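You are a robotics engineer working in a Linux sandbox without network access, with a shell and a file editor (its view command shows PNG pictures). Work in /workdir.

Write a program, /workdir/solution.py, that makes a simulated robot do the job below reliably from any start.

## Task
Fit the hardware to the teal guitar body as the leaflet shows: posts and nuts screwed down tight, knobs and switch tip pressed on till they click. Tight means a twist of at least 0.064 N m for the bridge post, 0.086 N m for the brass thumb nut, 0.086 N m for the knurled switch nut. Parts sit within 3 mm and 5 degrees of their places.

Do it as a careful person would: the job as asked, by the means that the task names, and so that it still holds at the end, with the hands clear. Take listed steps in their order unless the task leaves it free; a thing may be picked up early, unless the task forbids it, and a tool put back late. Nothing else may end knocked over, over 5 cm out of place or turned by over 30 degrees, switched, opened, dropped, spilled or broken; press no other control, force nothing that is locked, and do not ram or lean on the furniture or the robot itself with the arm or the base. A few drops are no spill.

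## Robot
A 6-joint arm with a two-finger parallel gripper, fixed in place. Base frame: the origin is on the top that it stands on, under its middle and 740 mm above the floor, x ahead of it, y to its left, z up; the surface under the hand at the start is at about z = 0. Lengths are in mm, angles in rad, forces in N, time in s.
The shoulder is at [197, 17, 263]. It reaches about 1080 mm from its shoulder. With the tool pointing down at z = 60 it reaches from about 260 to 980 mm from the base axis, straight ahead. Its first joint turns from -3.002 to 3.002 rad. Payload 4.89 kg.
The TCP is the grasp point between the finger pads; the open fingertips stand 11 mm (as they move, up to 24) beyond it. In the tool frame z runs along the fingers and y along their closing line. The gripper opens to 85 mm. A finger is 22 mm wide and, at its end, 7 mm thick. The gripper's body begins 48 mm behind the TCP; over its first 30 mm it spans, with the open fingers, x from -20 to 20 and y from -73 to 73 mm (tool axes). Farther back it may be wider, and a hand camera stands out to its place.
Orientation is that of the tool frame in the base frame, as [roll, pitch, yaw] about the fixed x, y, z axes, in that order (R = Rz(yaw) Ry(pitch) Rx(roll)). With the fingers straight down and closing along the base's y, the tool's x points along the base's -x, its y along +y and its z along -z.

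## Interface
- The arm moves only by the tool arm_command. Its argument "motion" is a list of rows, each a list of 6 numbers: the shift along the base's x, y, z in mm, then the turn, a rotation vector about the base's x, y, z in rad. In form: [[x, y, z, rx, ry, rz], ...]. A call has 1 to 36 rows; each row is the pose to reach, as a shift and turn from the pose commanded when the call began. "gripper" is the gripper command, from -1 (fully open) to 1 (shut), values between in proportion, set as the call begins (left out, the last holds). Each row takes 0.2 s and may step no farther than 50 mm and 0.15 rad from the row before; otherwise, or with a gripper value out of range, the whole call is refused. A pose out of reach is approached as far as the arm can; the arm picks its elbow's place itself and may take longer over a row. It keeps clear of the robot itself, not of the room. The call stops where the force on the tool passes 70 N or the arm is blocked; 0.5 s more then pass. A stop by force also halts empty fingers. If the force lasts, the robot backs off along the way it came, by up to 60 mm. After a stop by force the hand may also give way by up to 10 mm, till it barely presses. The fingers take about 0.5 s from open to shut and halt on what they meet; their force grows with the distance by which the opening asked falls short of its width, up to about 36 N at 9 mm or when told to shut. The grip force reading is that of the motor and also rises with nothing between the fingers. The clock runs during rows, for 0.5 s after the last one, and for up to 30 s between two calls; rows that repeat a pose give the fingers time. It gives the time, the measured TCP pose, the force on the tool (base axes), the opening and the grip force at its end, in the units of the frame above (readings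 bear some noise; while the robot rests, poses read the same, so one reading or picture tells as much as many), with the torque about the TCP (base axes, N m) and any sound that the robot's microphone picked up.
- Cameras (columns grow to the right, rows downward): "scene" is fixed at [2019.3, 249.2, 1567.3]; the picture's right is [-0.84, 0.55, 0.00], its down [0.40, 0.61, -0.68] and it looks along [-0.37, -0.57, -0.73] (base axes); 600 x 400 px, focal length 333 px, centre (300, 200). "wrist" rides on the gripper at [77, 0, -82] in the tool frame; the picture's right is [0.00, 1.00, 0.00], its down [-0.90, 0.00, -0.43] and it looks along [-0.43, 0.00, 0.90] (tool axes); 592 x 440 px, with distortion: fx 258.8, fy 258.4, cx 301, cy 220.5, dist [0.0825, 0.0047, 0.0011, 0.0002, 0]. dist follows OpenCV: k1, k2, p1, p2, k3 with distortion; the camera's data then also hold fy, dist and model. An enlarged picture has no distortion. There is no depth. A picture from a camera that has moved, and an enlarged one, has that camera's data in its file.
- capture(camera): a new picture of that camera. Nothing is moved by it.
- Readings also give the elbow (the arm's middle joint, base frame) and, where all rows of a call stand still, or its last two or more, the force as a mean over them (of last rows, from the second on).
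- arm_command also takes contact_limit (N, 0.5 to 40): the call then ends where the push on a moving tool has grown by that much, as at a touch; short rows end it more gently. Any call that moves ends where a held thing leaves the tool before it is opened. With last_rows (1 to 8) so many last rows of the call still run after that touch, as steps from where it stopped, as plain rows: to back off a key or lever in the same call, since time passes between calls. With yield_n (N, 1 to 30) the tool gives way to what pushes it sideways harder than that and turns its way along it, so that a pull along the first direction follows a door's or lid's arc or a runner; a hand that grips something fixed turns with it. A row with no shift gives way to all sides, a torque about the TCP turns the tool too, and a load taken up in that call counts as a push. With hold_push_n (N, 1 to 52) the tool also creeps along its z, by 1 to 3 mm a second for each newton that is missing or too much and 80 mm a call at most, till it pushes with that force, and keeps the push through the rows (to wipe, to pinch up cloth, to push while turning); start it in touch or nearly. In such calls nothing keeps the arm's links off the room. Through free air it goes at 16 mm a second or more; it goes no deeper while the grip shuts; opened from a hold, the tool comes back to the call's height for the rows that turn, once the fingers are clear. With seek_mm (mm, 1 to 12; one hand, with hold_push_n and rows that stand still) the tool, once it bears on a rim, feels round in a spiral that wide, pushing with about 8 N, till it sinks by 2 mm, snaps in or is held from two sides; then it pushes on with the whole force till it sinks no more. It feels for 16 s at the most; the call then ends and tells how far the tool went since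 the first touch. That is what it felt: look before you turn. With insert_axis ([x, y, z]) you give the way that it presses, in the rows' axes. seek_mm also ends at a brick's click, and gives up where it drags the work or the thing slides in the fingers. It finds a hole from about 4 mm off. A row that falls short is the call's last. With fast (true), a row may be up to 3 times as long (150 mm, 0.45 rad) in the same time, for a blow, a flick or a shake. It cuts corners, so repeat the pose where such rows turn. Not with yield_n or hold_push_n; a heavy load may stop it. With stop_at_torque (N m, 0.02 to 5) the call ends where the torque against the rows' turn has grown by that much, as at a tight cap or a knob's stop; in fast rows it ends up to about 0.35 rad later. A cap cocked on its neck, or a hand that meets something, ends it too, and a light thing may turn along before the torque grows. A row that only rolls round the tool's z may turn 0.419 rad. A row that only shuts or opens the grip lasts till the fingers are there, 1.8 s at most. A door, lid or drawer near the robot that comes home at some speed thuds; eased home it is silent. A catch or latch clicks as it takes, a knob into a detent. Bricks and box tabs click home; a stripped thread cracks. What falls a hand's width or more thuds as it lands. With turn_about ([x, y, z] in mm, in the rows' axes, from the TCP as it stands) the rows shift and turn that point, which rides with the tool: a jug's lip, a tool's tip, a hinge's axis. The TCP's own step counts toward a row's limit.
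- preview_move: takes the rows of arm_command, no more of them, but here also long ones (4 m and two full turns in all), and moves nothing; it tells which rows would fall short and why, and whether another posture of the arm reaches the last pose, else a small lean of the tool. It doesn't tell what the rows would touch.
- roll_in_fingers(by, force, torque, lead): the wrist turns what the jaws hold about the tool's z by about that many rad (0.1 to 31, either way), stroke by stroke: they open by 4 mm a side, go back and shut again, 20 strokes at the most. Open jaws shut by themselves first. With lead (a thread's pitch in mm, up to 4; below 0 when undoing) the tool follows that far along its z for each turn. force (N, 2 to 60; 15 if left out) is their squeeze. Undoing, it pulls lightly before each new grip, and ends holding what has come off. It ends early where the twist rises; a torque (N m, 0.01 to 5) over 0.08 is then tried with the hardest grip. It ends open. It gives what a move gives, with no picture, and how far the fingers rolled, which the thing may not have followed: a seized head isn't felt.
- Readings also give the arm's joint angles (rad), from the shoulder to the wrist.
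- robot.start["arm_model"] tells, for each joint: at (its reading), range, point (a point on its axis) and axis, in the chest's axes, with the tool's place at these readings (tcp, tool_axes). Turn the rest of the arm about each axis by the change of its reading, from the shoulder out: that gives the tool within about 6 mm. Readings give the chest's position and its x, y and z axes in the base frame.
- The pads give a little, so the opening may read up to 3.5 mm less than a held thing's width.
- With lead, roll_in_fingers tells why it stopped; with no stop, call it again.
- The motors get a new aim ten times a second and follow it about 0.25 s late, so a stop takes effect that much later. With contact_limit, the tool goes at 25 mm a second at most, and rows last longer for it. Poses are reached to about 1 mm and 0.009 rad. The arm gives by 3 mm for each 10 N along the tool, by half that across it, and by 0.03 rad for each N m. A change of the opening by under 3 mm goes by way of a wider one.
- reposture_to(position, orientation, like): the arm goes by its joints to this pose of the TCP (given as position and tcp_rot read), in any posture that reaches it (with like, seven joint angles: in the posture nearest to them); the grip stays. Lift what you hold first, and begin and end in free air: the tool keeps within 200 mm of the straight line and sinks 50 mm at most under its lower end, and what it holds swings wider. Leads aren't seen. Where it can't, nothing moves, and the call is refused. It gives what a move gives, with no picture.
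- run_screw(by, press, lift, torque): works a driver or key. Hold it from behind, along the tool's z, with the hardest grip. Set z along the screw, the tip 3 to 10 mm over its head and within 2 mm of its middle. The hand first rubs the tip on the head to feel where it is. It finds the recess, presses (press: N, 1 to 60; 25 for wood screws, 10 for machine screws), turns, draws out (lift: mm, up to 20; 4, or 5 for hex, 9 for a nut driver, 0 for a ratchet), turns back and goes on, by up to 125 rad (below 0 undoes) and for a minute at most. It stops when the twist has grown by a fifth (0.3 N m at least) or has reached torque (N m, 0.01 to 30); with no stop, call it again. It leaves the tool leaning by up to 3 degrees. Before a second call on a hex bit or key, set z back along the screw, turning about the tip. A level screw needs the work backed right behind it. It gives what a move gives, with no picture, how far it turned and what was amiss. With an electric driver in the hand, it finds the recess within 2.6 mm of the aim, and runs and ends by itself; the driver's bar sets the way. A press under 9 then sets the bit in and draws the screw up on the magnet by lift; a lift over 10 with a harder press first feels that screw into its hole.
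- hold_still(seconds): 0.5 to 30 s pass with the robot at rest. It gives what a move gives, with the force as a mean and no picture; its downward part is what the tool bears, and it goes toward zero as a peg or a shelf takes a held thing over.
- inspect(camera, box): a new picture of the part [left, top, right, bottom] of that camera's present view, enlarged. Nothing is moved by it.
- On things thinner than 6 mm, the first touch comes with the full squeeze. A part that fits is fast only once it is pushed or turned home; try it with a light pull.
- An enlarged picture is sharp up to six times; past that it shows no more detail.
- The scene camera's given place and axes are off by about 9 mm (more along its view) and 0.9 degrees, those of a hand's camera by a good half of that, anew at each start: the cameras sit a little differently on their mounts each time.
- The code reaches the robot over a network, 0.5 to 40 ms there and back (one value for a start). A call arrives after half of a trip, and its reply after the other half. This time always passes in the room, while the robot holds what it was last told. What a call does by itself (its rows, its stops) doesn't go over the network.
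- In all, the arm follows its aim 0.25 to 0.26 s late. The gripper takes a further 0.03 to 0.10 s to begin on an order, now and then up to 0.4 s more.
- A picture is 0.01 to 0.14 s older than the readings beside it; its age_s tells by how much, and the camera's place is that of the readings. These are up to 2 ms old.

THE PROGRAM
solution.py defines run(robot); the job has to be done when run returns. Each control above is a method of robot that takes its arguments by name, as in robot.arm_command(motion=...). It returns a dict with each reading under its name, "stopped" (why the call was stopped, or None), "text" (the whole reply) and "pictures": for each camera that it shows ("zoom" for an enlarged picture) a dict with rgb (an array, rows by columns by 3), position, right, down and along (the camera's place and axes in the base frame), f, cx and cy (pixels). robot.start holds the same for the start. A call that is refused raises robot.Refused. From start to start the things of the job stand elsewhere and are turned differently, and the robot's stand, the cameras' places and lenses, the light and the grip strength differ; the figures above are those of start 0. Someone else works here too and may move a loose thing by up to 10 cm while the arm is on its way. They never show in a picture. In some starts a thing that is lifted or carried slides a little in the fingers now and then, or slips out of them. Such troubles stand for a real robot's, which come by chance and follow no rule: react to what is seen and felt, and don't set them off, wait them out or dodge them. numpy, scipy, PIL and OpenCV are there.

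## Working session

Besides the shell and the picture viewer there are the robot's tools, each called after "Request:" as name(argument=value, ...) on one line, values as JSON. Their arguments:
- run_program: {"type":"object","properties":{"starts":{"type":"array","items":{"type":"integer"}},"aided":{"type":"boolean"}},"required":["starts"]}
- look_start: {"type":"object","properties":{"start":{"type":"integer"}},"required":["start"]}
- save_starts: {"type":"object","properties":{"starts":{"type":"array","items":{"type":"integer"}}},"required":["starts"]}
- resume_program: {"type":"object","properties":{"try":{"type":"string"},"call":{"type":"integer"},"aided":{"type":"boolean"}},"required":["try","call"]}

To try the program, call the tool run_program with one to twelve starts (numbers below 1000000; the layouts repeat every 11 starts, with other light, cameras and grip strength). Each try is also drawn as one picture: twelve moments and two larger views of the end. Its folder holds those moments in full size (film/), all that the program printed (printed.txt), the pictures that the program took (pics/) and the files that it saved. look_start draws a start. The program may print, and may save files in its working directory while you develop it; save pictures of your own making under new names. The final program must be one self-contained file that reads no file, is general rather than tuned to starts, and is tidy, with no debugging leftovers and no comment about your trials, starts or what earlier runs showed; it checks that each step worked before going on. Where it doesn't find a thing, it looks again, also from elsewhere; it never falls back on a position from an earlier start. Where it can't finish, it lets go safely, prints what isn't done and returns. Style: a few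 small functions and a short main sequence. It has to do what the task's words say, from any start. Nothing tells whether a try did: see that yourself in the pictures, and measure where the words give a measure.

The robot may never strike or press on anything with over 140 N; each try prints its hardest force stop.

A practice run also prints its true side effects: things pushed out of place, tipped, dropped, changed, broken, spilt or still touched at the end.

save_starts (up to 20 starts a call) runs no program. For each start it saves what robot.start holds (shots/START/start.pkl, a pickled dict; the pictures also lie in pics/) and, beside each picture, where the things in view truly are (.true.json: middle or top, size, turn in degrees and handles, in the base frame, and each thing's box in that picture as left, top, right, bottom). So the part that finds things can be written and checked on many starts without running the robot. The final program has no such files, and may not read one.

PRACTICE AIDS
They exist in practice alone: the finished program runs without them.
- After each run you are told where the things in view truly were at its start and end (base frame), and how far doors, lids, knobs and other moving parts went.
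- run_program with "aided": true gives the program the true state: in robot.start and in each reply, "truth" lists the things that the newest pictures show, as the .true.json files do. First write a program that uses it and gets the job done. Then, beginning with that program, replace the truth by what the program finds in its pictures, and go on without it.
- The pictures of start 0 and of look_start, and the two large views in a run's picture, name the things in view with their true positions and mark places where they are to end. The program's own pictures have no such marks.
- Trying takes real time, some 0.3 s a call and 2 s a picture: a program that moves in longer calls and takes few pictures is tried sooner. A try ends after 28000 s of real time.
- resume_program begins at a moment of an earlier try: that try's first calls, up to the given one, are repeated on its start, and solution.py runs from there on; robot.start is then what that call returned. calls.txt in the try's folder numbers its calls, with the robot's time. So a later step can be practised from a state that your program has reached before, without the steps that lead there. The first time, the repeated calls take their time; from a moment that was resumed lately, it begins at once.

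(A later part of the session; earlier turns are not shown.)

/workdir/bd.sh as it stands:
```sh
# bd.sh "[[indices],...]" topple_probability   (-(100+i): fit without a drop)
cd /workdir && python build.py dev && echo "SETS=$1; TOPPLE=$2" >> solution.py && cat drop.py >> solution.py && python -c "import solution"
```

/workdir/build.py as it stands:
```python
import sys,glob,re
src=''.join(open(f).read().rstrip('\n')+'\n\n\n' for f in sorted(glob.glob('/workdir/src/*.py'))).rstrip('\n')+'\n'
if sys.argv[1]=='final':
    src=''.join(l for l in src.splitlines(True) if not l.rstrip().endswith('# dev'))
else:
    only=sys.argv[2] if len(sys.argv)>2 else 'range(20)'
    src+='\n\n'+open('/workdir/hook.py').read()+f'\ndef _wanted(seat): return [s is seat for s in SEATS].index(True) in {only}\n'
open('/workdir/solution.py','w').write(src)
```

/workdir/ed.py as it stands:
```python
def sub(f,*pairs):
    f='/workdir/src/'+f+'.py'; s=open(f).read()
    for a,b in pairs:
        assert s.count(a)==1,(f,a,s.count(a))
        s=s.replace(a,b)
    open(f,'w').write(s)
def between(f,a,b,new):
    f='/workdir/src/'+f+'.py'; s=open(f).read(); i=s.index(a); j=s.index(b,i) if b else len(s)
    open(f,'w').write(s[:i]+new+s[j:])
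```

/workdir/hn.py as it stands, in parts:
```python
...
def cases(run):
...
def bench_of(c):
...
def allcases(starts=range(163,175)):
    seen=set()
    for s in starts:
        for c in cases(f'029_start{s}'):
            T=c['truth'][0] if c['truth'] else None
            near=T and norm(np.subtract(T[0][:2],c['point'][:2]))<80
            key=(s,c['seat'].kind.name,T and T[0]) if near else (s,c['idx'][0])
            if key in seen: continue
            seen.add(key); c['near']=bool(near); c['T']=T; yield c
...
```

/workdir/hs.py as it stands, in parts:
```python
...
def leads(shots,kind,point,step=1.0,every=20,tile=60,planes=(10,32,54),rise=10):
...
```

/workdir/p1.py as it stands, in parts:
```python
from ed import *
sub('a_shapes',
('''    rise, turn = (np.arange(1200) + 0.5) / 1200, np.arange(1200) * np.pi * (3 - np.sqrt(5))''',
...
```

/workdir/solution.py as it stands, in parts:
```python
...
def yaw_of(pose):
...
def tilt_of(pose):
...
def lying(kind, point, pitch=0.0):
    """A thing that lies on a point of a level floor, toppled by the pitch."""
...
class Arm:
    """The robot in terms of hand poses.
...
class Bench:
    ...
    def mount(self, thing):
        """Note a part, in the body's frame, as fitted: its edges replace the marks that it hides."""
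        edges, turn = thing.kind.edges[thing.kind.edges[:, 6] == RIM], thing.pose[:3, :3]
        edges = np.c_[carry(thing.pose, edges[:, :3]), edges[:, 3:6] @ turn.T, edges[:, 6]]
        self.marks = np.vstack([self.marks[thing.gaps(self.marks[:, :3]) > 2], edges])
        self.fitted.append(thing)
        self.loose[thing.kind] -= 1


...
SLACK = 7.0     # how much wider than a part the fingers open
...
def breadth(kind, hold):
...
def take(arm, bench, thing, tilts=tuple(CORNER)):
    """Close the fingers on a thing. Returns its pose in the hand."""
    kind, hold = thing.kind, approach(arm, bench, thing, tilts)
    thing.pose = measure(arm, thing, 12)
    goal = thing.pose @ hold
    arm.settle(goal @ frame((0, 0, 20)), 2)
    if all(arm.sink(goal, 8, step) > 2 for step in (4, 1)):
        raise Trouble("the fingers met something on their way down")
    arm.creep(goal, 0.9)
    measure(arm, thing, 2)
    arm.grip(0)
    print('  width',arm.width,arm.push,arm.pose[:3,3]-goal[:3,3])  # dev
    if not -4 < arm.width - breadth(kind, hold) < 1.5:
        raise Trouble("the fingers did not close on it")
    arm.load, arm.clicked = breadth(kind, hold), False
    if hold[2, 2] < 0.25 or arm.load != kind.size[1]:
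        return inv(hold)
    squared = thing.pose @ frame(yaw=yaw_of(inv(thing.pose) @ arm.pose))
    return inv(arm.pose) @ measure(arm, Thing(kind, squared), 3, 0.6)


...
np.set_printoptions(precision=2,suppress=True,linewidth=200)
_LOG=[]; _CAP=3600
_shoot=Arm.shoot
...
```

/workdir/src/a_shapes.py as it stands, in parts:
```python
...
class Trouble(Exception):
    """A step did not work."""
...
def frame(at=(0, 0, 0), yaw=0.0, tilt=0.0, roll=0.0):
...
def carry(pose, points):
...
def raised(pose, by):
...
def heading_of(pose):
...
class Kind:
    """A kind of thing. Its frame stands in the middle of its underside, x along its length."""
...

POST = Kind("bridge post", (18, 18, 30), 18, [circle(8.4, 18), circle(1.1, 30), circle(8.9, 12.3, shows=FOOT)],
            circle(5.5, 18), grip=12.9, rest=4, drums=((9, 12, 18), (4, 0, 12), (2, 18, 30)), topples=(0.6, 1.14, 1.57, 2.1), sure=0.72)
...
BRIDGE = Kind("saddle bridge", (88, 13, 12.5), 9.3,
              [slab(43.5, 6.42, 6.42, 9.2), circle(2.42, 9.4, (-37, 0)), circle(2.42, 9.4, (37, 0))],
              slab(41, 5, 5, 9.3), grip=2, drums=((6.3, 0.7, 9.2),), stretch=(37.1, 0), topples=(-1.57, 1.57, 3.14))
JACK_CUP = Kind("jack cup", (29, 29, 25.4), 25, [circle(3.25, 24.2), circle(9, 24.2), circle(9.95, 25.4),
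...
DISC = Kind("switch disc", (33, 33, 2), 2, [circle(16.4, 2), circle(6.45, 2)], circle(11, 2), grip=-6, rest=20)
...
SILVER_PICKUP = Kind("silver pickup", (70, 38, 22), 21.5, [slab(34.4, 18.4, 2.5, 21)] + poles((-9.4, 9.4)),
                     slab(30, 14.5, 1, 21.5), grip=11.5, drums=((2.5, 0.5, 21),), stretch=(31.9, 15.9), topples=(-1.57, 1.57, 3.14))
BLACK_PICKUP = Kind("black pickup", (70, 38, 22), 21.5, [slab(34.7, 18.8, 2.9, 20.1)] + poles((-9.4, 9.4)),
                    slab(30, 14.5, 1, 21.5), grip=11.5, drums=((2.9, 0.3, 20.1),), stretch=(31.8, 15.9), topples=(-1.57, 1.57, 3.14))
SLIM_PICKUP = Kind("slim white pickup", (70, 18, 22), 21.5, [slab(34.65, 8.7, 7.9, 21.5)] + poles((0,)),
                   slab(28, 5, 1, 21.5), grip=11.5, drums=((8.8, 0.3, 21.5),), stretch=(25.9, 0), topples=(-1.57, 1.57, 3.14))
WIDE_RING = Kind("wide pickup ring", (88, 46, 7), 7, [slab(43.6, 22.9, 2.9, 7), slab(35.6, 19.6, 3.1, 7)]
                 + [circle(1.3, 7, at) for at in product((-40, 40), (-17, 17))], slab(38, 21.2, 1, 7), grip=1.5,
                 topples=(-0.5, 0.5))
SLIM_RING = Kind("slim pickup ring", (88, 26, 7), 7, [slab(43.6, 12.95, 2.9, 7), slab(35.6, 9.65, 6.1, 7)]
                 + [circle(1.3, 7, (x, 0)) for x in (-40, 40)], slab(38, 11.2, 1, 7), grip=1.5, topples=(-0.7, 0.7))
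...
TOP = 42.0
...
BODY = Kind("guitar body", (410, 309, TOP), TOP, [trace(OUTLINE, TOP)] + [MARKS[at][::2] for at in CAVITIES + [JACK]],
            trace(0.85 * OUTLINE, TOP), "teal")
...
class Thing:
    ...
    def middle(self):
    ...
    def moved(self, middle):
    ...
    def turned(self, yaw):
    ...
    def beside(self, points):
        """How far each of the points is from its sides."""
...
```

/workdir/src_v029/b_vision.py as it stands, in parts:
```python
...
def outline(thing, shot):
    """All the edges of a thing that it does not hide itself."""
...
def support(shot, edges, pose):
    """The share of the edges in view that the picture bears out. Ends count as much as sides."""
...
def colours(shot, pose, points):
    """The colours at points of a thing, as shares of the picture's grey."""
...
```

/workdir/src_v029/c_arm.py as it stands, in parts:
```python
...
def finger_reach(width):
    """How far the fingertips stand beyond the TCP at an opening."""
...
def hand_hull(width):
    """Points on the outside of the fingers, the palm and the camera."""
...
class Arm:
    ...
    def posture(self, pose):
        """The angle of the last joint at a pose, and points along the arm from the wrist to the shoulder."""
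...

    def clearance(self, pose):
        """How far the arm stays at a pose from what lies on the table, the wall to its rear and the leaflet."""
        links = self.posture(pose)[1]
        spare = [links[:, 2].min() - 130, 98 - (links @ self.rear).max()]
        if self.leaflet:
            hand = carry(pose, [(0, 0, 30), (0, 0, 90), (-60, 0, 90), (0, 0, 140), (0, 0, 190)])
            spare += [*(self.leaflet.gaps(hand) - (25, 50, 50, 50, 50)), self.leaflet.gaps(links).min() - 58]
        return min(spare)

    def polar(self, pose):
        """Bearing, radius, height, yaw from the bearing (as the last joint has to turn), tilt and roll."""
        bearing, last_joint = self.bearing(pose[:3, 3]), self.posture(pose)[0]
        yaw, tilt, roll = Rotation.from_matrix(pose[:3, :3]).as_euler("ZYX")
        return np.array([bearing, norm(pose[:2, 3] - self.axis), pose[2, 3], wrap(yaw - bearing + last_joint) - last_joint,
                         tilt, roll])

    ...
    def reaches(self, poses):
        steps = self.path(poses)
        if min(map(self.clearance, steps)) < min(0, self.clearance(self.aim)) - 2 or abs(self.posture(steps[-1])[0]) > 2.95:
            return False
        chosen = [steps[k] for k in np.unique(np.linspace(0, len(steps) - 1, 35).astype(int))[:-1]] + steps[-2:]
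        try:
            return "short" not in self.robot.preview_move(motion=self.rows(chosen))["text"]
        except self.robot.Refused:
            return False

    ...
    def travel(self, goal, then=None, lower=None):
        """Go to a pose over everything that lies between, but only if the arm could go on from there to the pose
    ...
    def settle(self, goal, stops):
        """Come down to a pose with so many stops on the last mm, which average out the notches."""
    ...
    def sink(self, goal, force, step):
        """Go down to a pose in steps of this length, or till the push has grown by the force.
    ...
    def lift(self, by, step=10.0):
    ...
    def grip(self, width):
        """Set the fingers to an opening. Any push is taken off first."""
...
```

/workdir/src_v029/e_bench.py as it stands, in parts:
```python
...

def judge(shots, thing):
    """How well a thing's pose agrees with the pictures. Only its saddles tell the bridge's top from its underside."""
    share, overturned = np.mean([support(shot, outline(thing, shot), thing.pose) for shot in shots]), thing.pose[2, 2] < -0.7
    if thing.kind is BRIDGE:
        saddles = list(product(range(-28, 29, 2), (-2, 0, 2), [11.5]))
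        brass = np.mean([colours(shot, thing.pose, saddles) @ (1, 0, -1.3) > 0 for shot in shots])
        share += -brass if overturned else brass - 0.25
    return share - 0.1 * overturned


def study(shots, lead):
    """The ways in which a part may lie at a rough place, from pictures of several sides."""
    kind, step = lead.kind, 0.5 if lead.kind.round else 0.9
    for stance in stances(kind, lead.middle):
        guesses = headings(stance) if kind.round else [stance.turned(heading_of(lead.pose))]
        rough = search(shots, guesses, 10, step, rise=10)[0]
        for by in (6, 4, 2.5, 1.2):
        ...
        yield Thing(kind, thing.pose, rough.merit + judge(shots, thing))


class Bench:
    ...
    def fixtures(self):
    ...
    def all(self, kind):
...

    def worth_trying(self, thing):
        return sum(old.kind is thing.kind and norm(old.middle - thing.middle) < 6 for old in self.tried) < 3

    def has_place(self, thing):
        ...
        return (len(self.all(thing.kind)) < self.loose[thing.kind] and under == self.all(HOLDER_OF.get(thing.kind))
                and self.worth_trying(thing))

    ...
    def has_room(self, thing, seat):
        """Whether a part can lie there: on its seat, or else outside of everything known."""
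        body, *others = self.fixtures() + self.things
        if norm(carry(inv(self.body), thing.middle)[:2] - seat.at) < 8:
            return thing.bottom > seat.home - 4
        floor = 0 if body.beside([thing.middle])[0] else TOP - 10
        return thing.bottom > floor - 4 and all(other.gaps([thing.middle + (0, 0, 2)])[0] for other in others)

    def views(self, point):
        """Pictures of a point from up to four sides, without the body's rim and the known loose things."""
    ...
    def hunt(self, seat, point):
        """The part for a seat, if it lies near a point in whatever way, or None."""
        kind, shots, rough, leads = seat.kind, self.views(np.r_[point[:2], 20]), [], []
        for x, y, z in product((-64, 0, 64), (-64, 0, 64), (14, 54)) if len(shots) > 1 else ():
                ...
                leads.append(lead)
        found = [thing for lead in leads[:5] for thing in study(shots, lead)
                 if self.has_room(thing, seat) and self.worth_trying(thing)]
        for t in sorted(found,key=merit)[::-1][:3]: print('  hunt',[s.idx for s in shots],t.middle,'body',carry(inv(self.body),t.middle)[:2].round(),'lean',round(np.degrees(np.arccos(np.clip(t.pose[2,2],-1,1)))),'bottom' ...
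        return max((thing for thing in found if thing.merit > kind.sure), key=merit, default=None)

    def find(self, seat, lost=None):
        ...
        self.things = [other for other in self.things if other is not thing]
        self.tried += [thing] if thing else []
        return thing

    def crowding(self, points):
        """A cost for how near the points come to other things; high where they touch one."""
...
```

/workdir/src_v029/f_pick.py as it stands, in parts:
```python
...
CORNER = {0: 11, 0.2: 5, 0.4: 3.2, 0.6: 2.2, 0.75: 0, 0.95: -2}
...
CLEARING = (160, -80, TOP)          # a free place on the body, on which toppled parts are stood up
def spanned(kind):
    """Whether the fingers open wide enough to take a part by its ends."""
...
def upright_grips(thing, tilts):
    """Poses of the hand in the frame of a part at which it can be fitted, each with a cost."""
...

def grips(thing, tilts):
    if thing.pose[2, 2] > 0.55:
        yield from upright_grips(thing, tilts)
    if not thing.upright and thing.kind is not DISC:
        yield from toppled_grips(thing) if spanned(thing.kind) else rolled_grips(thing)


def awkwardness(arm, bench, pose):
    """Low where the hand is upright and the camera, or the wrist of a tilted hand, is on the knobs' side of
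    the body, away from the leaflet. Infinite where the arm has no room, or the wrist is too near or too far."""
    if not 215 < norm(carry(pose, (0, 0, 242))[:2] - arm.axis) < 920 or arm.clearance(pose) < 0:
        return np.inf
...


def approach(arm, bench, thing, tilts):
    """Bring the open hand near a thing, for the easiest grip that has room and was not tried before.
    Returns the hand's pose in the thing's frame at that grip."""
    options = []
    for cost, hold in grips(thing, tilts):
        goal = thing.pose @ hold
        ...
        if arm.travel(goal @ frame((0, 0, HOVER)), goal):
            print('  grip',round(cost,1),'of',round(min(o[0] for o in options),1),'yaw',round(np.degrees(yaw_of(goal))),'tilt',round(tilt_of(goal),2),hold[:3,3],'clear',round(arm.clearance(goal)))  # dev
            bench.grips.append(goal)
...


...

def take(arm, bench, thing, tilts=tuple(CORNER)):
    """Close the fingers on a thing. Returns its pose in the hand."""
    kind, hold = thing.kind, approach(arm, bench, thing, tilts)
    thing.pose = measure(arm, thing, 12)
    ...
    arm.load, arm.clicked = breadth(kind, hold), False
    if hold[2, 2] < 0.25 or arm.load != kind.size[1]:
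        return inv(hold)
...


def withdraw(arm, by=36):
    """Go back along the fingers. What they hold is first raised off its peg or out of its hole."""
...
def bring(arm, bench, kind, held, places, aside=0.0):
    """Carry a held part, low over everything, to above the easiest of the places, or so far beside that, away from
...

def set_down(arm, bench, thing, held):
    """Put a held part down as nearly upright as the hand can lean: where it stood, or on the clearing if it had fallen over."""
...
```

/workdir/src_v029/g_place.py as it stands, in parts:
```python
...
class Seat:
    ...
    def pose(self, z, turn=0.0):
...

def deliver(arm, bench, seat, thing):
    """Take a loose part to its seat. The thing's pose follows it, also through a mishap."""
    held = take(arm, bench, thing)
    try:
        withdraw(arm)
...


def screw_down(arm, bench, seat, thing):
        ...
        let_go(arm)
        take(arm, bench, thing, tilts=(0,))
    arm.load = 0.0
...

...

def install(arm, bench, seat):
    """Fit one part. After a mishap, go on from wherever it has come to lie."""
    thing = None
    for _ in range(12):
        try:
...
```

```bash
cd /workdir; cat > p2.py <<'E'
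from ed import *
between('e_bench','def judge(','def study(','''def judge(shots, thing):
    """How well a thing's pose agrees with the pictures. Only its saddles tell the bridge's top from its underside."""
    def warm(points):
        return np.mean([colours(shot, thing.pose, points) @ (1, 0, -1.3) > 0 for shot in shots])

    share, overturned = np.mean([support(shot, outline(thing, shot), thing.pose) for shot in shots]), thing.pose[2, 2] < -0.7
    if thing.kind is BRIDGE:
        brass = warm(list(product(range(-28, 29, 2), (-2, 0, 2), [11.5])))
        share += -brass if overturned else brass - 0.25
    miscoloured = abs(warm(thing.kind.paint) - (thing.kind.hue != "plain")) > 0.6
    print('    warm',round(warm(thing.kind.paint),2),round(share,2)) if 'WARM' in globals() else 0  # dev
    return share - 0.1 * overturned - miscoloured


''')
sub('e_bench',
('''        found = [thing for lead in leads[:5] for thing in study(shots, lead)
                 if self.has_room(thing, seat) and self.worth_trying(thing)]
''','''        for lead in leads[:5]:
            if all(thing.merit < kind.sure + 0.4 for thing in found):
                found += [thing for thing in study(shots, lead) if self.has_room(thing, seat) and self.worth_trying(thing)]
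'''),
('kind, shots, rough, leads = seat.kind, self.views(np.r_[point[:2], 20]), [], []','kind, shots, rough, leads, found = seat.kind, self.views(np.r_[point[:2], 20]), [], [], []'))
E
python p2.py; cat > e306.py <<'E'
# colour of true fallen parts (truth pose unknown in full, so use the colour at the middle)
from hn import *
for c in allcases():
    if c['near']:
        b=bench_of(c); shots=b.views(np.r_[c['point'][:2],20]); k=c['seat'].kind
        if k in (WIDE_RING,SLIM_RING,DISC,SLIM_PICKUP):
          for T in c['truth']:
            if T[1]<5:
                th=Thing(k,frame(yaw=np.radians(T[2]))).moved(np.array(T[0]))
                best_=max((np.median([ (lambda v:v[:,0]/v[:,2])(colours(s,th.turned(a).pose,k.paint)) for s in shots]) for a in (0,np.pi/2)))
                print(c['run'],k.name,round(best_,2))
E
python e306.py
```

```text
029_start163 slim white pickup 1.13
029_start163 slim pickup ring 1.53
029_start164 slim white pickup 1.08
029_start164 slim pickup ring 1.27
029_start166 slim white pickup 1.1
029_start166 wide pickup ring 1.28
029_start166 slim pickup ring 1.27
029_start167 slim white pickup 1.04
029_start167 wide pickup ring 1.19
029_start167 slim pickup ring 1.23
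029_start172 slim white pickup 1.1
029_start172 wide pickup ring 1.28
029_start172 slim pickup ring 1.26
029_start173 slim white pickup 1.09
029_start174 slim pickup ring 1.38
```

```bash
cd /workdir; cat > p3.py <<'E'
from ed import *
between('e_bench','def judge(','def study(','''def judge(shots, thing):
    """How well a thing's pose agrees with the pictures. Only its saddles tell the bridge's top from its underside."""
    def warm(points, least):
        return np.mean([colours(shot, thing.pose, points) @ (1, 0, -least) > 0 for shot in shots])

    share, overturned = np.mean([support(shot, outline(thing, shot), thing.pose) for shot in shots]), thing.pose[2, 2] < -0.7
    if thing.kind is BRIDGE:
        brass = warm(list(product(range(-28, 29, 2), (-2, 0, 2), [11.5])), 1.3)
        share += -brass if overturned else brass - 0.25
    miscoloured = abs(warm(thing.kind.paint, 1.75) - (thing.kind.hue != "plain")) > 0.55
    return share - 0.1 * overturned - miscoloured


''')
E
python p3.py; (timeout 570 python hn.py "[168,174]" "kind is BRIDGE and c['idx'][0] in (40,92,104,109,115) or kind in (TIP,JACK_CUP) and (near or c['idx'][0]==64)" > o1.txt 2>&1 &) ; timeout 570 python hn.py "[165,171,169,170]" "near and kind in (THUMB_NUT,BRIDGE,POST)" > o2.txt 2>&1; cat o1.txt o2.txt
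```

```text
168 40 saddle bridge      near 90 d0.7 z41.3 ['lean 1.8', 'lean 1.23', 'lean 1.21'] 75 s
168 92 saddle bridge      far  90 None ['lean 0.69', 'lean 0.64', 'lean 0.64'] 118 s
168 104 saddle bridge      far  90 d268.0 z11.6 ['lean 1.38', 'lean 1.01', 'lean 0.76'] 108 s
168 109 saddle bridge      far  90 d300.0 z26.8 ['lean 1.52', 'lean 0.68', 'lean 0.14'] 77 s
168 115 saddle bridge      far  90 None ['lean 0.83', 'lean 0.76', 'lean 0.75'] 121 s
168 133 switch tip         near 0 d0.5 z0.7 ['lean 1.59', 'lean 1.51'] 13 s
174 21 jack cup           near 79 d0.7 z-0.5 ['lean 0.94', 'lean 0.94', 'lean 0.32'] 34 s
165 21 bridge post        near 0 d0.5 z42.1 ['lean 1.23', 'lean 1.23', 'lean 0.86'] 43 s
165 51 brass thumb nut    near 0 d0.8 z41.6 ['lean 1.23', 'lean 1.22', 'lean 1.14'] 19 s
171 21 bridge post        near 0 d0.9 z42.2 ['lean 1.18', 'lean 1.18', 'lean 0.84'] 43 s
171 46 brass thumb nut    near 0 d0.7 z-0.3 ['lean 1.25', 'lean 0.97', 'lean 0.76'] 18 s
169 21 bridge post        near 0 d0.3 z41.8 ['lean 1.2', 'lean 1.18', 'lean 0.83'] 45 s
169 36 bridge post        near 65 d0.3 z40.6 ['lean 1.02', 'lean 1.02', 'lean 1.0'] 75 s
169 160 saddle bridge      near 0 d0.5 z41.6 ['lean 1.81', 'lean 1.08', 'lean 0.93'] 80 s
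170 46 saddle bridge      near 90 d0.7 z41.0 ['lean 1.68', 'lean 1.05', 'lean 0.91'] 77 s
170 52 saddle bridge      near 90 d0.8 z41.9 ['lean 1.72', 'lean 1.71', 'lean 1.11'] 79 s
170 58 saddle bridge      near 90 d1.4 z42.3 ['lean 1.75', 'lean 1.13', 'lean 0.83'] 81 s
```

```bash
cd /workdir; cat o1.txt; grep -n 'def judge' -A13 src/e_bench.py; pgrep -af hn.py | head -3
```

```text
168 40 saddle bridge      near 90 d0.7 z41.3 ['lean 1.8', 'lean 1.23', 'lean 1.21'] 75 s
168 92 saddle bridge      far  90 None ['lean 0.69', 'lean 0.64', 'lean 0.64'] 118 s
168 104 saddle bridge      far  90 d268.0 z11.6 ['lean 1.38', 'lean 1.01', 'lean 0.76'] 108 s
168 109 saddle bridge      far  90 d300.0 z26.8 ['lean 1.52', 'lean 0.68', 'lean 0.14'] 77 s
168 115 saddle bridge      far  90 None ['lean 0.83', 'lean 0.76', 'lean 0.75'] 121 s
168 133 switch tip         near 0 d0.5 z0.7 ['lean 1.59', 'lean 1.51'] 13 s
174 21 jack cup           near 79 d0.7 z-0.5 ['lean 0.94', 'lean 0.94', 'lean 0.32'] 34 s
47:def judge(shots, thing):
48-    """How well a thing's pose agrees with the pictures. Only its saddles tell the bridge's top from its underside."""
49-    def warm(points, least):
50-        return np.mean([colours(shot, thing.pose, points) @ (1, 0, -least) > 0 for shot in shots])
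51-
52-    share, overturned = np.mean([support(shot, outline(thing, shot), thing.pose) for shot in shots]), thing.pose[2, 2] < -0.7
53-    if thing.kind is BRIDGE:
54-        brass = warm(list(product(range(-28, 29, 2), (-2, 0, 2), [11.5])), 1.3)
55-        share += -brass if overturned else brass - 0.25
56-    miscoloured = abs(warm(thing.kind.paint, 1.75) - (thing.kind.hue != "plain")) > 0.55
57-    return share - 0.1 * overturned - miscoloured
58-
59-
60-def study(shots, lead):
```

```bash
cd /workdir; cat > p4.py <<'E'
from ed import *
sub('e_bench',
('''        brass = warm(list(product(range(-28, 29, 2), (-2, 0, 2), [11.5])), 1.3)
        share += -brass if overturned else brass - 0.25
''','''        saddles, ends = (warm(list(product(xs, (-2, 0, 2), [11.5])), 1.3) for xs in (range(-28, 29, 2), (-42, -33, 33, 42)))
        share += -saddles if overturned else saddles - 2 * ends - 0.25
'''),
('''    def worth_trying(self, thing):
        return sum(old.kind is thing.kind and norm(old.middle - thing.middle) < 6 for old in self.tried) < 3
''','''    def tries(self, thing):
        """How often a thing was found where it lies now."""
        return sum(kind is thing.kind and norm(middle - thing.middle) < 6 for kind, middle in self.tried)

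    def floor(self, thing):
        """The height of the body's top or of the table, whichever is under a thing."""
        return 0 if Thing(BODY, self.body).beside([thing.middle])[0] else TOP
'''),
('''                and self.worth_trying(thing))''','''                and self.tries(thing) < 5)'''),
('''if self.has_room(thing, seat) and self.worth_trying(thing)]''','''if self.has_room(thing, seat) and self.tries(thing) < 5]'''),
('''        body, *others = self.fixtures() + self.things
''','''        others = self.fixtures()[1:] + self.things
'''),
('''        floor = 0 if body.beside([thing.middle])[0] else TOP - 10
        return thing.bottom > floor - 4 and all(''','''        return thing.bottom > max(self.floor(thing) - 14, -4) and all('''),
('''        self.tried += [thing] if thing else []''','''        self.tried += [(kind, thing.middle)] if thing else []'''),
)
sub('a_shapes',
('''stretch=(31.9, 15.9), topples=(-1.57, 1.57, 3.14))''','''stretch=(31.9, 15.9), topples=FACES, sure=0.85)'''),
('''stretch=(31.8, 15.9), topples=(-1.57, 1.57, 3.14))''','''stretch=(31.8, 15.9), topples=FACES, sure=0.85)'''),
('''stretch=(25.9, 0), topples=(-1.57, 1.57, 3.14))''','''stretch=(25.9, 0), topples=FACES, sure=0.85)'''),
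('''stretch=(37.1, 0), topples=(-1.57, 1.57, 3.14))''','''stretch=(37.1, 0), topples=FACES)'''),
('''POST = Kind("bridge post"''','''FACES = (-1.57, 1.57, 3.14)
POST = Kind("bridge post"'''),
)
between('c_arm','    def clearance(','    def polar(','''    def clearances(self, pose):
        """How far the arm stays at a pose from what lies on the table, the wall to its rear and the leaflet."""
        links = self.posture(pose)[1]
        spare = [links[:, 2].min() - 130, 98 - (links @ self.rear).max()]
        if self.leaflet:
            hand = self.leaflet.gaps(carry(pose, [(0, 0, 30), (0, 0, 90), (-60, 0, 90), (0, 0, 140), (0, 0, 190)]))
            gaps = self.leaflet.gaps(links)
            spare += [min(hand - (25, 50, 50, 50, 50)), min(gaps) - 58, min(gaps[10:]) - 70]
        return np.array(spare)

''')
sub('c_arm',
('''        if min(map(self.clearance, steps)) < min(0, self.clearance(self.aim)) - 2 or abs(self.posture(steps[-1])[0]) > 2.95:
''','''        least = np.minimum(self.clearances(self.aim), 0) - 2
        if any((self.clearances(step) < least).any() for step in steps) or abs(self.posture(steps[-1])[0]) > 2.95:
'''))
sub('f_pick',
('''or arm.clearance(pose) < 0:''','''or min(arm.clearances(pose)) < 0:'''),
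("""'clear',round(arm.clearance(goal)))""","""'clear',round(min(arm.clearances(goal))))"""),
('''def grips(thing, tilts):
    if thing.pose[2, 2] > 0.55:
        yield from upright_grips(thing, tilts)
''','''def plain_grips(thing):
    """Poses of the hand at which it can lift a toppled part as it lies, by its sides or by its ends."""
    kind, stands = thing.kind, [(0, 4), (0, 18), *islice(CORNER.items(), 4)]
    for axis in np.flatnonzero(abs(thing.pose[2, :3]) < 0.3):
        x, y, z = thing.middle if axis == 2 else carry(thing.pose, (0, 0, np.mean(kind.drums[0][1:])))
        across = np.arctan2(*thing.pose[1::-1, axis]) + np.pi / 2
        for turn, (tilt, inset), height in product((0, np.pi), stands, (thing.bottom + 1.2, z - 2.5)):
            corner = inv(thing.pose) @ frame((x, y, height), across + turn) @ frame((inset, 0, 0), 0, tilt)
            yield (height - thing.bottom + abs(inset - CORNER[tilt])) / 4, corner @ frame((-11, 0, finger_reach(kind.size[axis])))


def grips(thing):
    if thing.pose[2, 2] > 0.55:
        yield from upright_grips(thing, CORNER)
'''),
('''def approach(arm, bench, thing, tilts):
    """Bring the open hand near a thing, for the easiest grip that has room and was not tried before.''',
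'''def approach(arm, bench, thing, holds):
    """Bring the open hand near a thing, for the easiest of the grips that has room and was not tried before.'''),
('''    for cost, hold in grips(thing, tilts):''','''    for cost, hold in holds:'''),
('''def take(arm, bench, thing, tilts=tuple(CORNER)):
    """Close the fingers on a thing. Returns its pose in the hand."""
    kind, hold = thing.kind, approach(arm, bench, thing, tilts)''','''def take(arm, bench, thing, holds):
    """Close the fingers on a thing with one of the grips. Returns its pose in the hand."""
    kind, hold = thing.kind, approach(arm, bench, thing, holds)'''),
('''    if hold[2, 2] < 0.25 or arm.load != kind.size[1]:''','''    if hold[2, 2] < 0.25 or arm.load != kind.size[1] or thing.pose[2, 2] < 0.3:'''),
)
between('f_pick','def set_down(',None,'''def righted(kind, held):
    """The pose of a held part that is as nearly upright as the hand can lean."""
    x, y, z = held[:3, 2]
    return (frame(tilt=min(np.arctan2(-x, z), 1.2)) if spanned(kind) or z > 0.5 else frame(roll=np.sign(y or 1) * 0.95)) @ held


def set_down(arm, bench, thing, held, lean):
    """Put a held part down with the lean of a pose: where it stood, or on the clearing if it had fallen over."""
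    kind, part = thing.kind, Thing(thing.kind, lean)
    spot = frame((*thing.middle[:2], thing.bottom), heading_of(thing.pose)) if thing.level else bench.body @ frame(CLEARING)
    part = part.moved(carry(spot, (0, 0, part.middle[2] - part.bottom)))
    places = [part.turned(heading_of(spot) - heading_of(part.pose) + turn).pose for turn in kind.turns]
    hand = bring(arm, bench, kind, held, places) @ inv(held)
    arm.settle(raised(hand, 14), 2)
    arm.sink(raised(hand, -1.5), 6, 1.2)
    print('  set down',arm.pose[:3,3]-hand[:3,3],arm.push,'hand',Rotation.from_matrix(hand[:3,:3]).as_euler('ZYX'))  # dev


def carry_clear(arm, bench, thing):
    """Carry a toppled part that is hemmed in to the clearing, as it lies."""
    held = take(arm, bench, thing, plain_grips(thing))
    try:
        withdraw(arm)
        set_down(arm, bench, thing, held, thing.pose)
    finally:
        thing.pose = arm.pose @ held


def push_clear(arm, bench, thing):
    """Push a part that is hemmed in along the freest lane, with shut fingers."""
    points, hand, options = carry(thing.pose, thing.kind.hull), hand_hull(0), []
    for turn, across, tilt, z in product(np.arange(12) * np.pi / 6, np.arange(4) * np.pi / 2, (0, 0.4), (0.2, 0.6)):
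        yaw = heading_of(thing.pose) + turn
        way = frame(yaw=yaw)[:3, 0]
        x, y, _ = thing.middle - way * (max((thing.middle - points) @ way) + 14)
        start = frame((x, y, thing.bottom + z * (thing.top - thing.bottom)), yaw + across, tilt) @ frame((0, 0, finger_reach(0)))
        end = thing.moved(thing.middle + 50 * way)
        swept = [points + by * way + (0, 0, 2) for by in (25, 50)] + [carry(start, hand) + by * way for by in (0, 25, 50)]
        cost = awkwardness(arm, bench, start) + norm(end.middle - bench.body[:3, 3]) / 20 + abs(bench.floor(end) - bench.floor(thing))
        options.append((cost + bench.crowding(swept[2]) + bench.crowding(np.vstack(swept)), start, way))
    arm.grip(0)
    for cost, start, way in sorted(options, key=lambda option: option[0]):
        if np.isfinite(cost) and arm.travel(raised(start, 40), start):
            print('  push',round(cost,1),start[:3,3],way)  # dev
            if arm.sink(start, 8, 1.5) < 3:
                arm.sink(frame(55 * way) @ start, 12, 2)
                thing.pose = frame(way * max((arm.pose - start)[:3, 3] @ way - 5, 0)) @ thing.pose
            print('  pushed',(arm.pose-start)[:3,3],arm.stopped)  # dev
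            return arm.lift(40)
''')
sub('g_place',
('''    held = take(arm, bench, thing)
''','''    held = take(arm, bench, thing, grips(thing))
'''),
('''            set_down(arm, bench, thing, held)''','''            set_down(arm, bench, thing, held, righted(seat.kind, held))'''),
('''take(arm, bench, thing, tilts=(0,))''','''take(arm, bench, thing, upright_grips(thing, [0]))'''),
('''def install(arm, bench, seat):''','''def free(arm, bench, thing):
    """Move a fallen part to a freer place if the fingers have failed on it where it lies."""
    tries, fallen = bench.tries(thing), abs(thing.bottom - bench.floor(thing)) < 3.5
    if tries in (2, 4) and thing.pose[2, 2] < 0.55 and spanned(thing.kind) and thing.kind.drums:
        carry_clear(arm, bench, thing)
    elif tries in (3, 5) and fallen:
        push_clear(arm, bench, thing)
    else:
        return
    raise Trouble("it had to be moved to a freer place")


def install(arm, bench, seat):'''),
('''    for _ in range(12):''','''    for _ in range(16):'''),
('''                deliver(arm, bench, seat, thing)
            return''','''                free(arm, bench, thing)
                deliver(arm, bench, seat, thing)
            return'''),
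)
E
python p4.py && python build.py dev && python -c "import solution" && grep -n 'clearance(' src/*.py; awk 'length>130 && !/# dev$/ {print FILENAME": "FNR": "length}' src/*.py
```

```text
src/a_shapes.py: 153: 132
src/a_shapes.py: 160: 136
src/e_bench.py: 123: 132
src/e_bench.py: 186: 135
src/f_pick.py: 192: 134
```

```bash
cd /workdir; cat > p5.py <<'E'
from ed import *
sub('f_pick',(''' or thing.pose[2, 2] < 0.3:
        return inv(hold)''',''':
        return inv(hold)'''),
('''        cost = awkwardness(arm, bench, start) + norm(end.middle - bench.body[:3, 3]) / 20 + abs(bench.floor(end) - bench.floor(thing))
        options.append((cost + bench.crowding(swept[2]) + bench.crowding(np.vstack(swept)), start, way))
''','''        cost = norm(end.middle - bench.body[:3, 3]) / 20 + abs(bench.floor(end) - bench.floor(thing))
        cost += awkwardness(arm, bench, start) + bench.crowding(swept[2]) + bench.crowding(np.vstack(swept))
        options.append((cost, start, way))
'''))
sub('e_bench',('''        self.fitted.append(thing)
''','''        self.fitted.append(thing)
        self.tried = []
'''))
E
python p5.py; grep '^SETS' runs/029_start168/solution.py; cat > e307.py <<'E'
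# plan the fallbacks offline
from hn import *
import sol
for s,i in ((168,40),(174,21),(169,91),(169,36),(170,77)):
    c=[c for c in cases(f'029_start{s}') if c['idx'][0]==i][0]; k=c['seat'].kind
    b=bench_of(c); shots=b.views(np.r_[c['point'][:2],20]); T=c['truth'][0]
    lead=lying(k,(0,0,0),np.radians(T[1])).moved(np.array(T[0]))
    if not k.round: lead=lead.turned(np.radians(96))
    th=max(study(shots,lead),key=merit)
    a=Arm.__new__(Arm); a.axis=np.zeros(2); a.rear=c['body'][:3,1]; a.leaflet=c['leaf']; b.arm=a
    print(s,k.name,th.middle,round(th.merit,2))
    if spanned(k):
        o=sorted(((cost+awkwardness(a,b,th.pose@h)+b.crowding(carry(th.pose@h,hand_hull(breadth(k,h)+SLACK))),breadth(k,h),round(np.degrees(yaw_of(th.pose@h))),round(tilt_of(th.pose@h),2),(th.pose@h)[:3,3].round(1).tolist()) for cost,h in plain_grips(th)))
        print('  plain',len(o),o[:2])
    a.grip=lambda w:None; a.travel=lambda *x:True; a.sink=lambda *x:9; a.lift=lambda *x:None; a.pose=np.eye(4); a.stopped=None
    t0=time.time(); push_clear(a,b,th); print(round(time.time()-t0),'s')
E
python e307.py
```

```text
SETS=[[0,2,3,16],[0,1,5,6],[9,10,12,13],[7,8,15,10],[-100,-101,6,2,15],[5,-110,13,16,15]]; TOPPLE=0.8
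168 saddle bridge [ 310.99 -491.03   37.48] 0.26
  push 123.6 [ 311.09 -433.03   57.04] [-0. -1.  0.]
  pushed [-311.09  433.03  -57.04] None
5 s
174 jack cup [ 383.85 -708.01   12.71] 0.87
  plain 48 [(np.float64(8.378000732919276), 25.4, -115, np.float64(-0.0), [386.9, -701.7, 34.1]), (np.float64(9.277037185545318), 25.4, 65, np.float64(-0.0), [386.9, -701.7, 34.1])]
  push 50.5 [ 402.16 -734.63   40.81] [-0.57  0.82  0.  ]
  pushed [-402.16  734.63  -40.81] None
4 s
169 jack cup [768.3  316.86  13.13] 0.98
  plain 48 [(np.float64(7.44470580890315), 25.4, 13, np.float64(0.2), [767.3, 316.6, 36.2]), (np.float64(8.16580612501391), 25.4, -167, np.float64(0.2), [769.3, 317.1, 36.2])]
  push 58.0 [761.72 345.35  41.93] [ 0.23 -0.97  0.  ]
  pushed [-761.72 -345.35  -41.93] None
4 s
169 bridge post [618.97 143.82  50.76] 1.02
  plain 24 [(np.float64(1.9907907343949154), 18, -94, np.float64(-0.0), [619.0, 143.8, 72.5]), (np.float64(3.740790734394915), 18, -94, np.float64(-0.0), [618.5, 136.8, 72.5])]
  push 46.2 [642.82 127.82  79.46] [-0.83  0.56  0.  ]
  pushed [-642.82 -127.82  -79.46] None
4 s
170 switch tip [240.11 -75.62   5.12] 1.57
  plain 48 [(np.float64(13.769374438938955), 9, -59, np.float64(0.2), [240.8, -76.7, 28.6]), (np.float64(14.392814523326336), 9, -59, np.float64(0.6), [244.8, -83.4, 28.9])]
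  push 20.8 [241.52 -52.12  29.98] [-0.06 -1.    0.  ]
  pushed [-241.52   52.12  -29.98] None
4 s
```

```bash
cd /workdir; bash bd.sh "[[0,2,3,16],[0,1,5,6],[9,10,12,13],[7,8,15,10],[-100,-101,6,2,15],[5,-110,13,16,15]]" 0.8; sed -i 's/_CAP=3600/_CAP=1700/' solution.py
```

```text
(no output)
```

Request:
run_program(starts=[168,169,170,174], aided=true)

```text
start 168: the program ran to its end; ended at 1546 s after 615 calls; force stops 0; side effects: none; picture: runs/030_start168/film.png
truly, at the start (base frame, mm): black pickup middle [423.0, -172.0, 11.0], turned 107.0 degrees; slim white pickup middle [407.0, -83.0, 11.0], turned 82.0 degrees; silver pickup middle [426.0, 7.0, 11.0], turned 67.0 degrees; wide pickup ring middle [314.0, 8.0, 3.0], turned 77.0 degrees; saddle bridge middle [401.0, -674.0, 6.0], turned 105.0 degrees; tailpiece middle [392.0, -736.0, 6.0], turned 79.0 degrees
truly, at the end (base frame, mm): black pickup middle [423.0, -172.0, 11.0], turned 107.0 degrees; wide pickup ring middle [323.0, -151.0, 3.0], turned 93.0 degrees; slim white pickup middle [407.0, -83.0, 11.0], turned 82.0 degrees; slim pickup ring middle [307.0, -68.0, 3.0], turned 101.0 degrees; silver pickup middle [426.0, 7.0, 11.0], turned 67.0 degrees; wide pickup ring middle [314.0, 8.0, 3.0], turned 77.0 degrees; saddle bridge middle [310.0, -480.0, 56.0], turned -90.0 degrees; tailpiece middle [309.0, -526.0, 52.0], turned 90.0 degrees; jack cup middle [471.0, -790.0, 12.0], turned 102.0 degrees; switch disc middle [209.0, -119.0, 21.0], turned 116.0 degrees; bridge post middle [346.0, -479.0, 47.0], turned 116.0 degrees; bridge post middle [272.0, -479.0, 47.0], turned 114.0 degrees; control knob middle [247.0, -688.0, 8.0], turned 66.0 degrees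; control knob middle [306.0, -736.0, 8.0], turned 120.0 degrees; control knob middle [402.0, -810.0, 8.0], turned 87.0 degrees; knurled switch nut middle [187.0, -76.0, 16.0], turned 116.0 degrees
..........................................................................................................................................................................................................................................................................................................................................................................................................................................................................................................................................................................................................................................................................................................................................................................................................................................................................................................................................................................................................................................................................................................................................................................................................................................................................................................................................................................................................................................................................................................................................................................................................................................................................................................................................................................................................................................................................................................................................................................................................................................................................................................................................................................................................................................................................................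.........................................................................................................................................................................................................................................................................................................

start 169: the program ran to its end; ended at 1158 s after 481 calls; force stops 0; side effects: none; picture: runs/030_start169/film.png
truly, at the start (base frame, mm): black pickup middle [198.0, 405.0, 11.0], turned -172.0 degrees; wide pickup ring middle [226.0, 281.0, 4.0], turned -179.0 degrees; slim white pickup middle [130.0, 392.0, 11.0], turned -169.0 degrees; slim pickup ring middle [119.0, 289.0, 4.0], turned 178.0 degrees; silver pickup middle [50.0, 390.0, 11.0], turned -163.0 degrees; wide pickup ring middle [42.0, 267.0, 4.0], turned -176.0 degrees; saddle bridge middle [744.0, 351.0, 6.0], turned -180.0 degrees; tailpiece middle [806.0, 346.0, 6.0], turned 168.0 degrees; bridge post middle [689.0, 57.0, 19.0], turned -177.0 degrees; bridge post middle [647.0, 55.0, 19.0], turned -177.0 degrees; brass thumb nut middle [730.0, 60.0, 21.0], turned -177.0 degrees; brass thumb nut middle [772.0, 62.0, 21.0], turned -177.0 degrees; control knob middle [727.0, 271.0, 8.0], turned -174.0 degrees; control knob middle [749.0, 157.0, 8.0], turned -153.0 degrees; control knob middle [808.0, 197.0, 8.0], turned 163.0 degrees; control knob middle [870.0, 208.0, 8.0], turned 173.0 degrees
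truly, at the end (base frame, mm): black pickup middle [198.0, 405.0, 11.0], turned -172.0 degrees; wide pickup ring middle [226.0, 281.0, 4.0], turned -179.0 degrees; slim white pickup middle [130.0, 392.0, 11.0], turned -169.0 degrees; slim pickup ring middle [119.0, 289.0, 4.0], turned 178.0 degrees; silver pickup middle [50.0, 390.0, 11.0], turned -163.0 degrees; wide pickup ring middle [42.0, 267.0, 4.0], turned -176.0 degrees; saddle bridge middle [529.0, 260.0, 56.0], turned 180.0 degrees; tailpiece middle [806.0, 346.0, 6.0], turned 168.0 degrees; jack cup middle [644.0, 312.0, 35.0], turned 167.0 degrees; switch disc middle [181.0, 157.0, 21.0], turned -175.0 degrees; bridge post middle [529.0, 223.0, 47.0], turned -127.0 degrees; bridge post middle [529.0, 297.0, 47.0], turned -164.0 degrees; control knob middle [727.0, 271.0, 8.0], turned -174.0 degrees; knurled switch nut middle [133.0, 152.0, 16.0], turned -175.0 degrees; teal guitar body middle [478.0, 262.0, 35.0], turned 180.0 degrees; leaflet middle [392.0, -19.0, 133.0], turned 180.0 degrees
...........................................................................................................................................................................................................................................................................................................................................................................................................................................................................................................................................................................................................................................................................................................................................................................................................................................................................................................................................................................................................................................................................................................................................................................................................................................................................................................................................................................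........................................................................................................................................................................................................................................................................................................................................................................................................................................................................................................................................................................................................................................................................................................................................................................................................................................................................................................................................................................................................................................................................................................................................................................................................................

start 170: the program ran to its end; ended at 1248 s after 566 calls; force stops 0; side effects: none; picture: runs/030_start170/film.png
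truly, at the start (base frame, mm): black pickup middle [442.0, -141.0, 11.0], turned 88.0 degrees; wide pickup ring middle [341.0, -180.0, 3.0], turned 95.0 degrees; slim white pickup middle [427.0, -67.0, 11.0], turned 109.0 degrees; slim pickup ring middle [302.0, -93.0, 3.0], turned 88.0 degrees; silver pickup middle [430.0, 0.0, 11.0], turned 96.0 degrees; wide pickup ring middle [310.0, -24.0, 3.0], turned 99.0 degrees; saddle bridge middle [419.0, -669.0, 6.0], turned 99.0 degrees; tailpiece middle [425.0, -730.0, 6.0], turned 92.0 degrees; switch disc middle [200.0, -135.0, 21.0], turned 95.0 degrees; knurled switch nut middle [196.0, -87.0, 16.0], turned 95.0 degrees; switch tip middle [192.0, -46.0, 21.0], turned 95.0 degrees; teal guitar body middle [312.0, -429.0, 34.0], turned 90.0 degrees; switch parts holder middle [196.0, -93.0, 12.0], turned 95.0 degrees; leaflet middle [20.0, -534.0, 133.0], turned 84.0 degrees
truly, at the end (base frame, mm): black pickup middle [442.0, -141.0, 11.0], turned 88.0 degrees; wide pickup ring middle [341.0, -180.0, 3.0], turned 95.0 degrees; slim white pickup middle [427.0, -67.0, 11.0], turned 109.0 degrees; slim pickup ring middle [303.0, -94.0, 3.0], turned 89.0 degrees; silver pickup middle [430.0, 0.0, 11.0], turned 96.0 degrees; wide pickup ring middle [310.0, -24.0, 3.0], turned 99.0 degrees; saddle bridge middle [311.0, -479.0, 56.0], turned -90.0 degrees; tailpiece middle [311.0, -525.0, 52.0], turned 90.0 degrees; switch disc middle [200.0, -135.0, 21.0], turned 95.0 degrees; bridge post middle [347.0, -480.0, 47.0], turned 77.0 degrees; bridge post middle [273.0, -480.0, 47.0], turned 28.0 degrees; control knob middle [312.0, -731.0, 8.0], turned 63.0 degrees; control knob middle [357.0, -795.0, 8.0], turned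 66.0 degrees; knurled switch nut middle [196.0, -87.0, 16.0], turned 95.0 degrees; switch tip middle [230.0, -294.0, 68.0], turned -138.0 degrees; teal guitar body middle [312.0, -429.0, 34.0], turned 90.0 degrees
.........................................................................................................................................................................................................................................................................................................................................................................................................................................................................................................................................................................................................................................................................................................................................................................................................................................................................................................................................................................................................................................................................................................................................................................................................................................................................................................................................................................................................................................................................................................................................................................................................................................................................................................................................................................................................................................................................................................................................................................................................................................................................................................................................................................................................................................................................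..........................................................................................................................................................................................................................................................................................................................

start 174: the program ran to its end; ended at 1570 s after 1202 calls; force stops 0; side effects: none; picture: runs/030_start174/film.png
truly, at the start (base frame, mm): black pickup middle [418.0, -177.0, 11.0], turned 80.0 degrees; wide pickup ring middle [310.0, -162.0, 4.0], turned 90.0 degrees; slim white pickup middle [455.0, -79.0, 11.0], turned 75.0 degrees; slim pickup ring middle [343.0, -100.0, 4.0], turned 87.0 degrees; silver pickup middle [411.0, -20.0, 11.0], turned 97.0 degrees; wide pickup ring middle [310.0, -18.0, 4.0], turned 90.0 degrees; saddle bridge middle [443.0, -684.0, 6.0], turned 79.0 degrees; tailpiece middle [424.0, -734.0, 6.0], turned 92.0 degrees; control knob middle [323.0, -689.0, 8.0], turned 66.0 degrees; teal guitar body middle [312.0, -429.0, 35.0], turned 90.0 degrees; switch parts holder middle [201.0, -67.0, 12.0], turned 108.0 degrees
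truly, at the end (base frame, mm): black pickup middle [418.0, -177.0, 11.0], turned 80.0 degrees; wide pickup ring middle [310.0, -162.0, 4.0], turned 90.0 degrees; slim white pickup middle [310.0, -375.0, 43.0], turned 90.0 degrees; slim pickup ring middle [309.0, -374.0, 46.0], turned 90.0 degrees; silver pickup middle [411.0, -20.0, 11.0], turned 97.0 degrees; wide pickup ring middle [310.0, -18.0, 4.0], turned 90.0 degrees; saddle bridge middle [443.0, -684.0, 6.0], turned 79.0 degrees; tailpiece middle [424.0, -734.0, 6.0], turned 92.0 degrees; jack cup middle [363.0, -594.0, 35.0], turned 35.0 degrees; switch disc middle [204.0, -103.0, 21.0], turned 111.0 degrees; control knob middle [323.0, -689.0, 8.0], turned 66.0 degrees; control knob middle [297.0, -736.0, 8.0], turned 99.0 degrees; control knob middle [414.0, -566.0, 53.0], turned 103.0 degrees; knurled switch nut middle [192.0, -57.0, 16.0], turned 106.0 degrees; switch tip middle [230.0, -294.0, 68.0], turned 105.0 degrees; teal guitar body middle [312.0, -429.0, 35.0], turned 90.0 degrees
...............................................................................................................................................................................................................................................................................................................................................................................................................................................................................................................................................................................................................................................................................................................................................................................................................................................................................................................................................................................................................................................................................................................................................................................................................................................................................................................................................................................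....................................................................................................................................................................................................................................................................................................................................................................................................................................................................................................................................................................................................................................................................................................................................................................................................................................................................................................................................................................................................................................................................................................................................................................................................................
```

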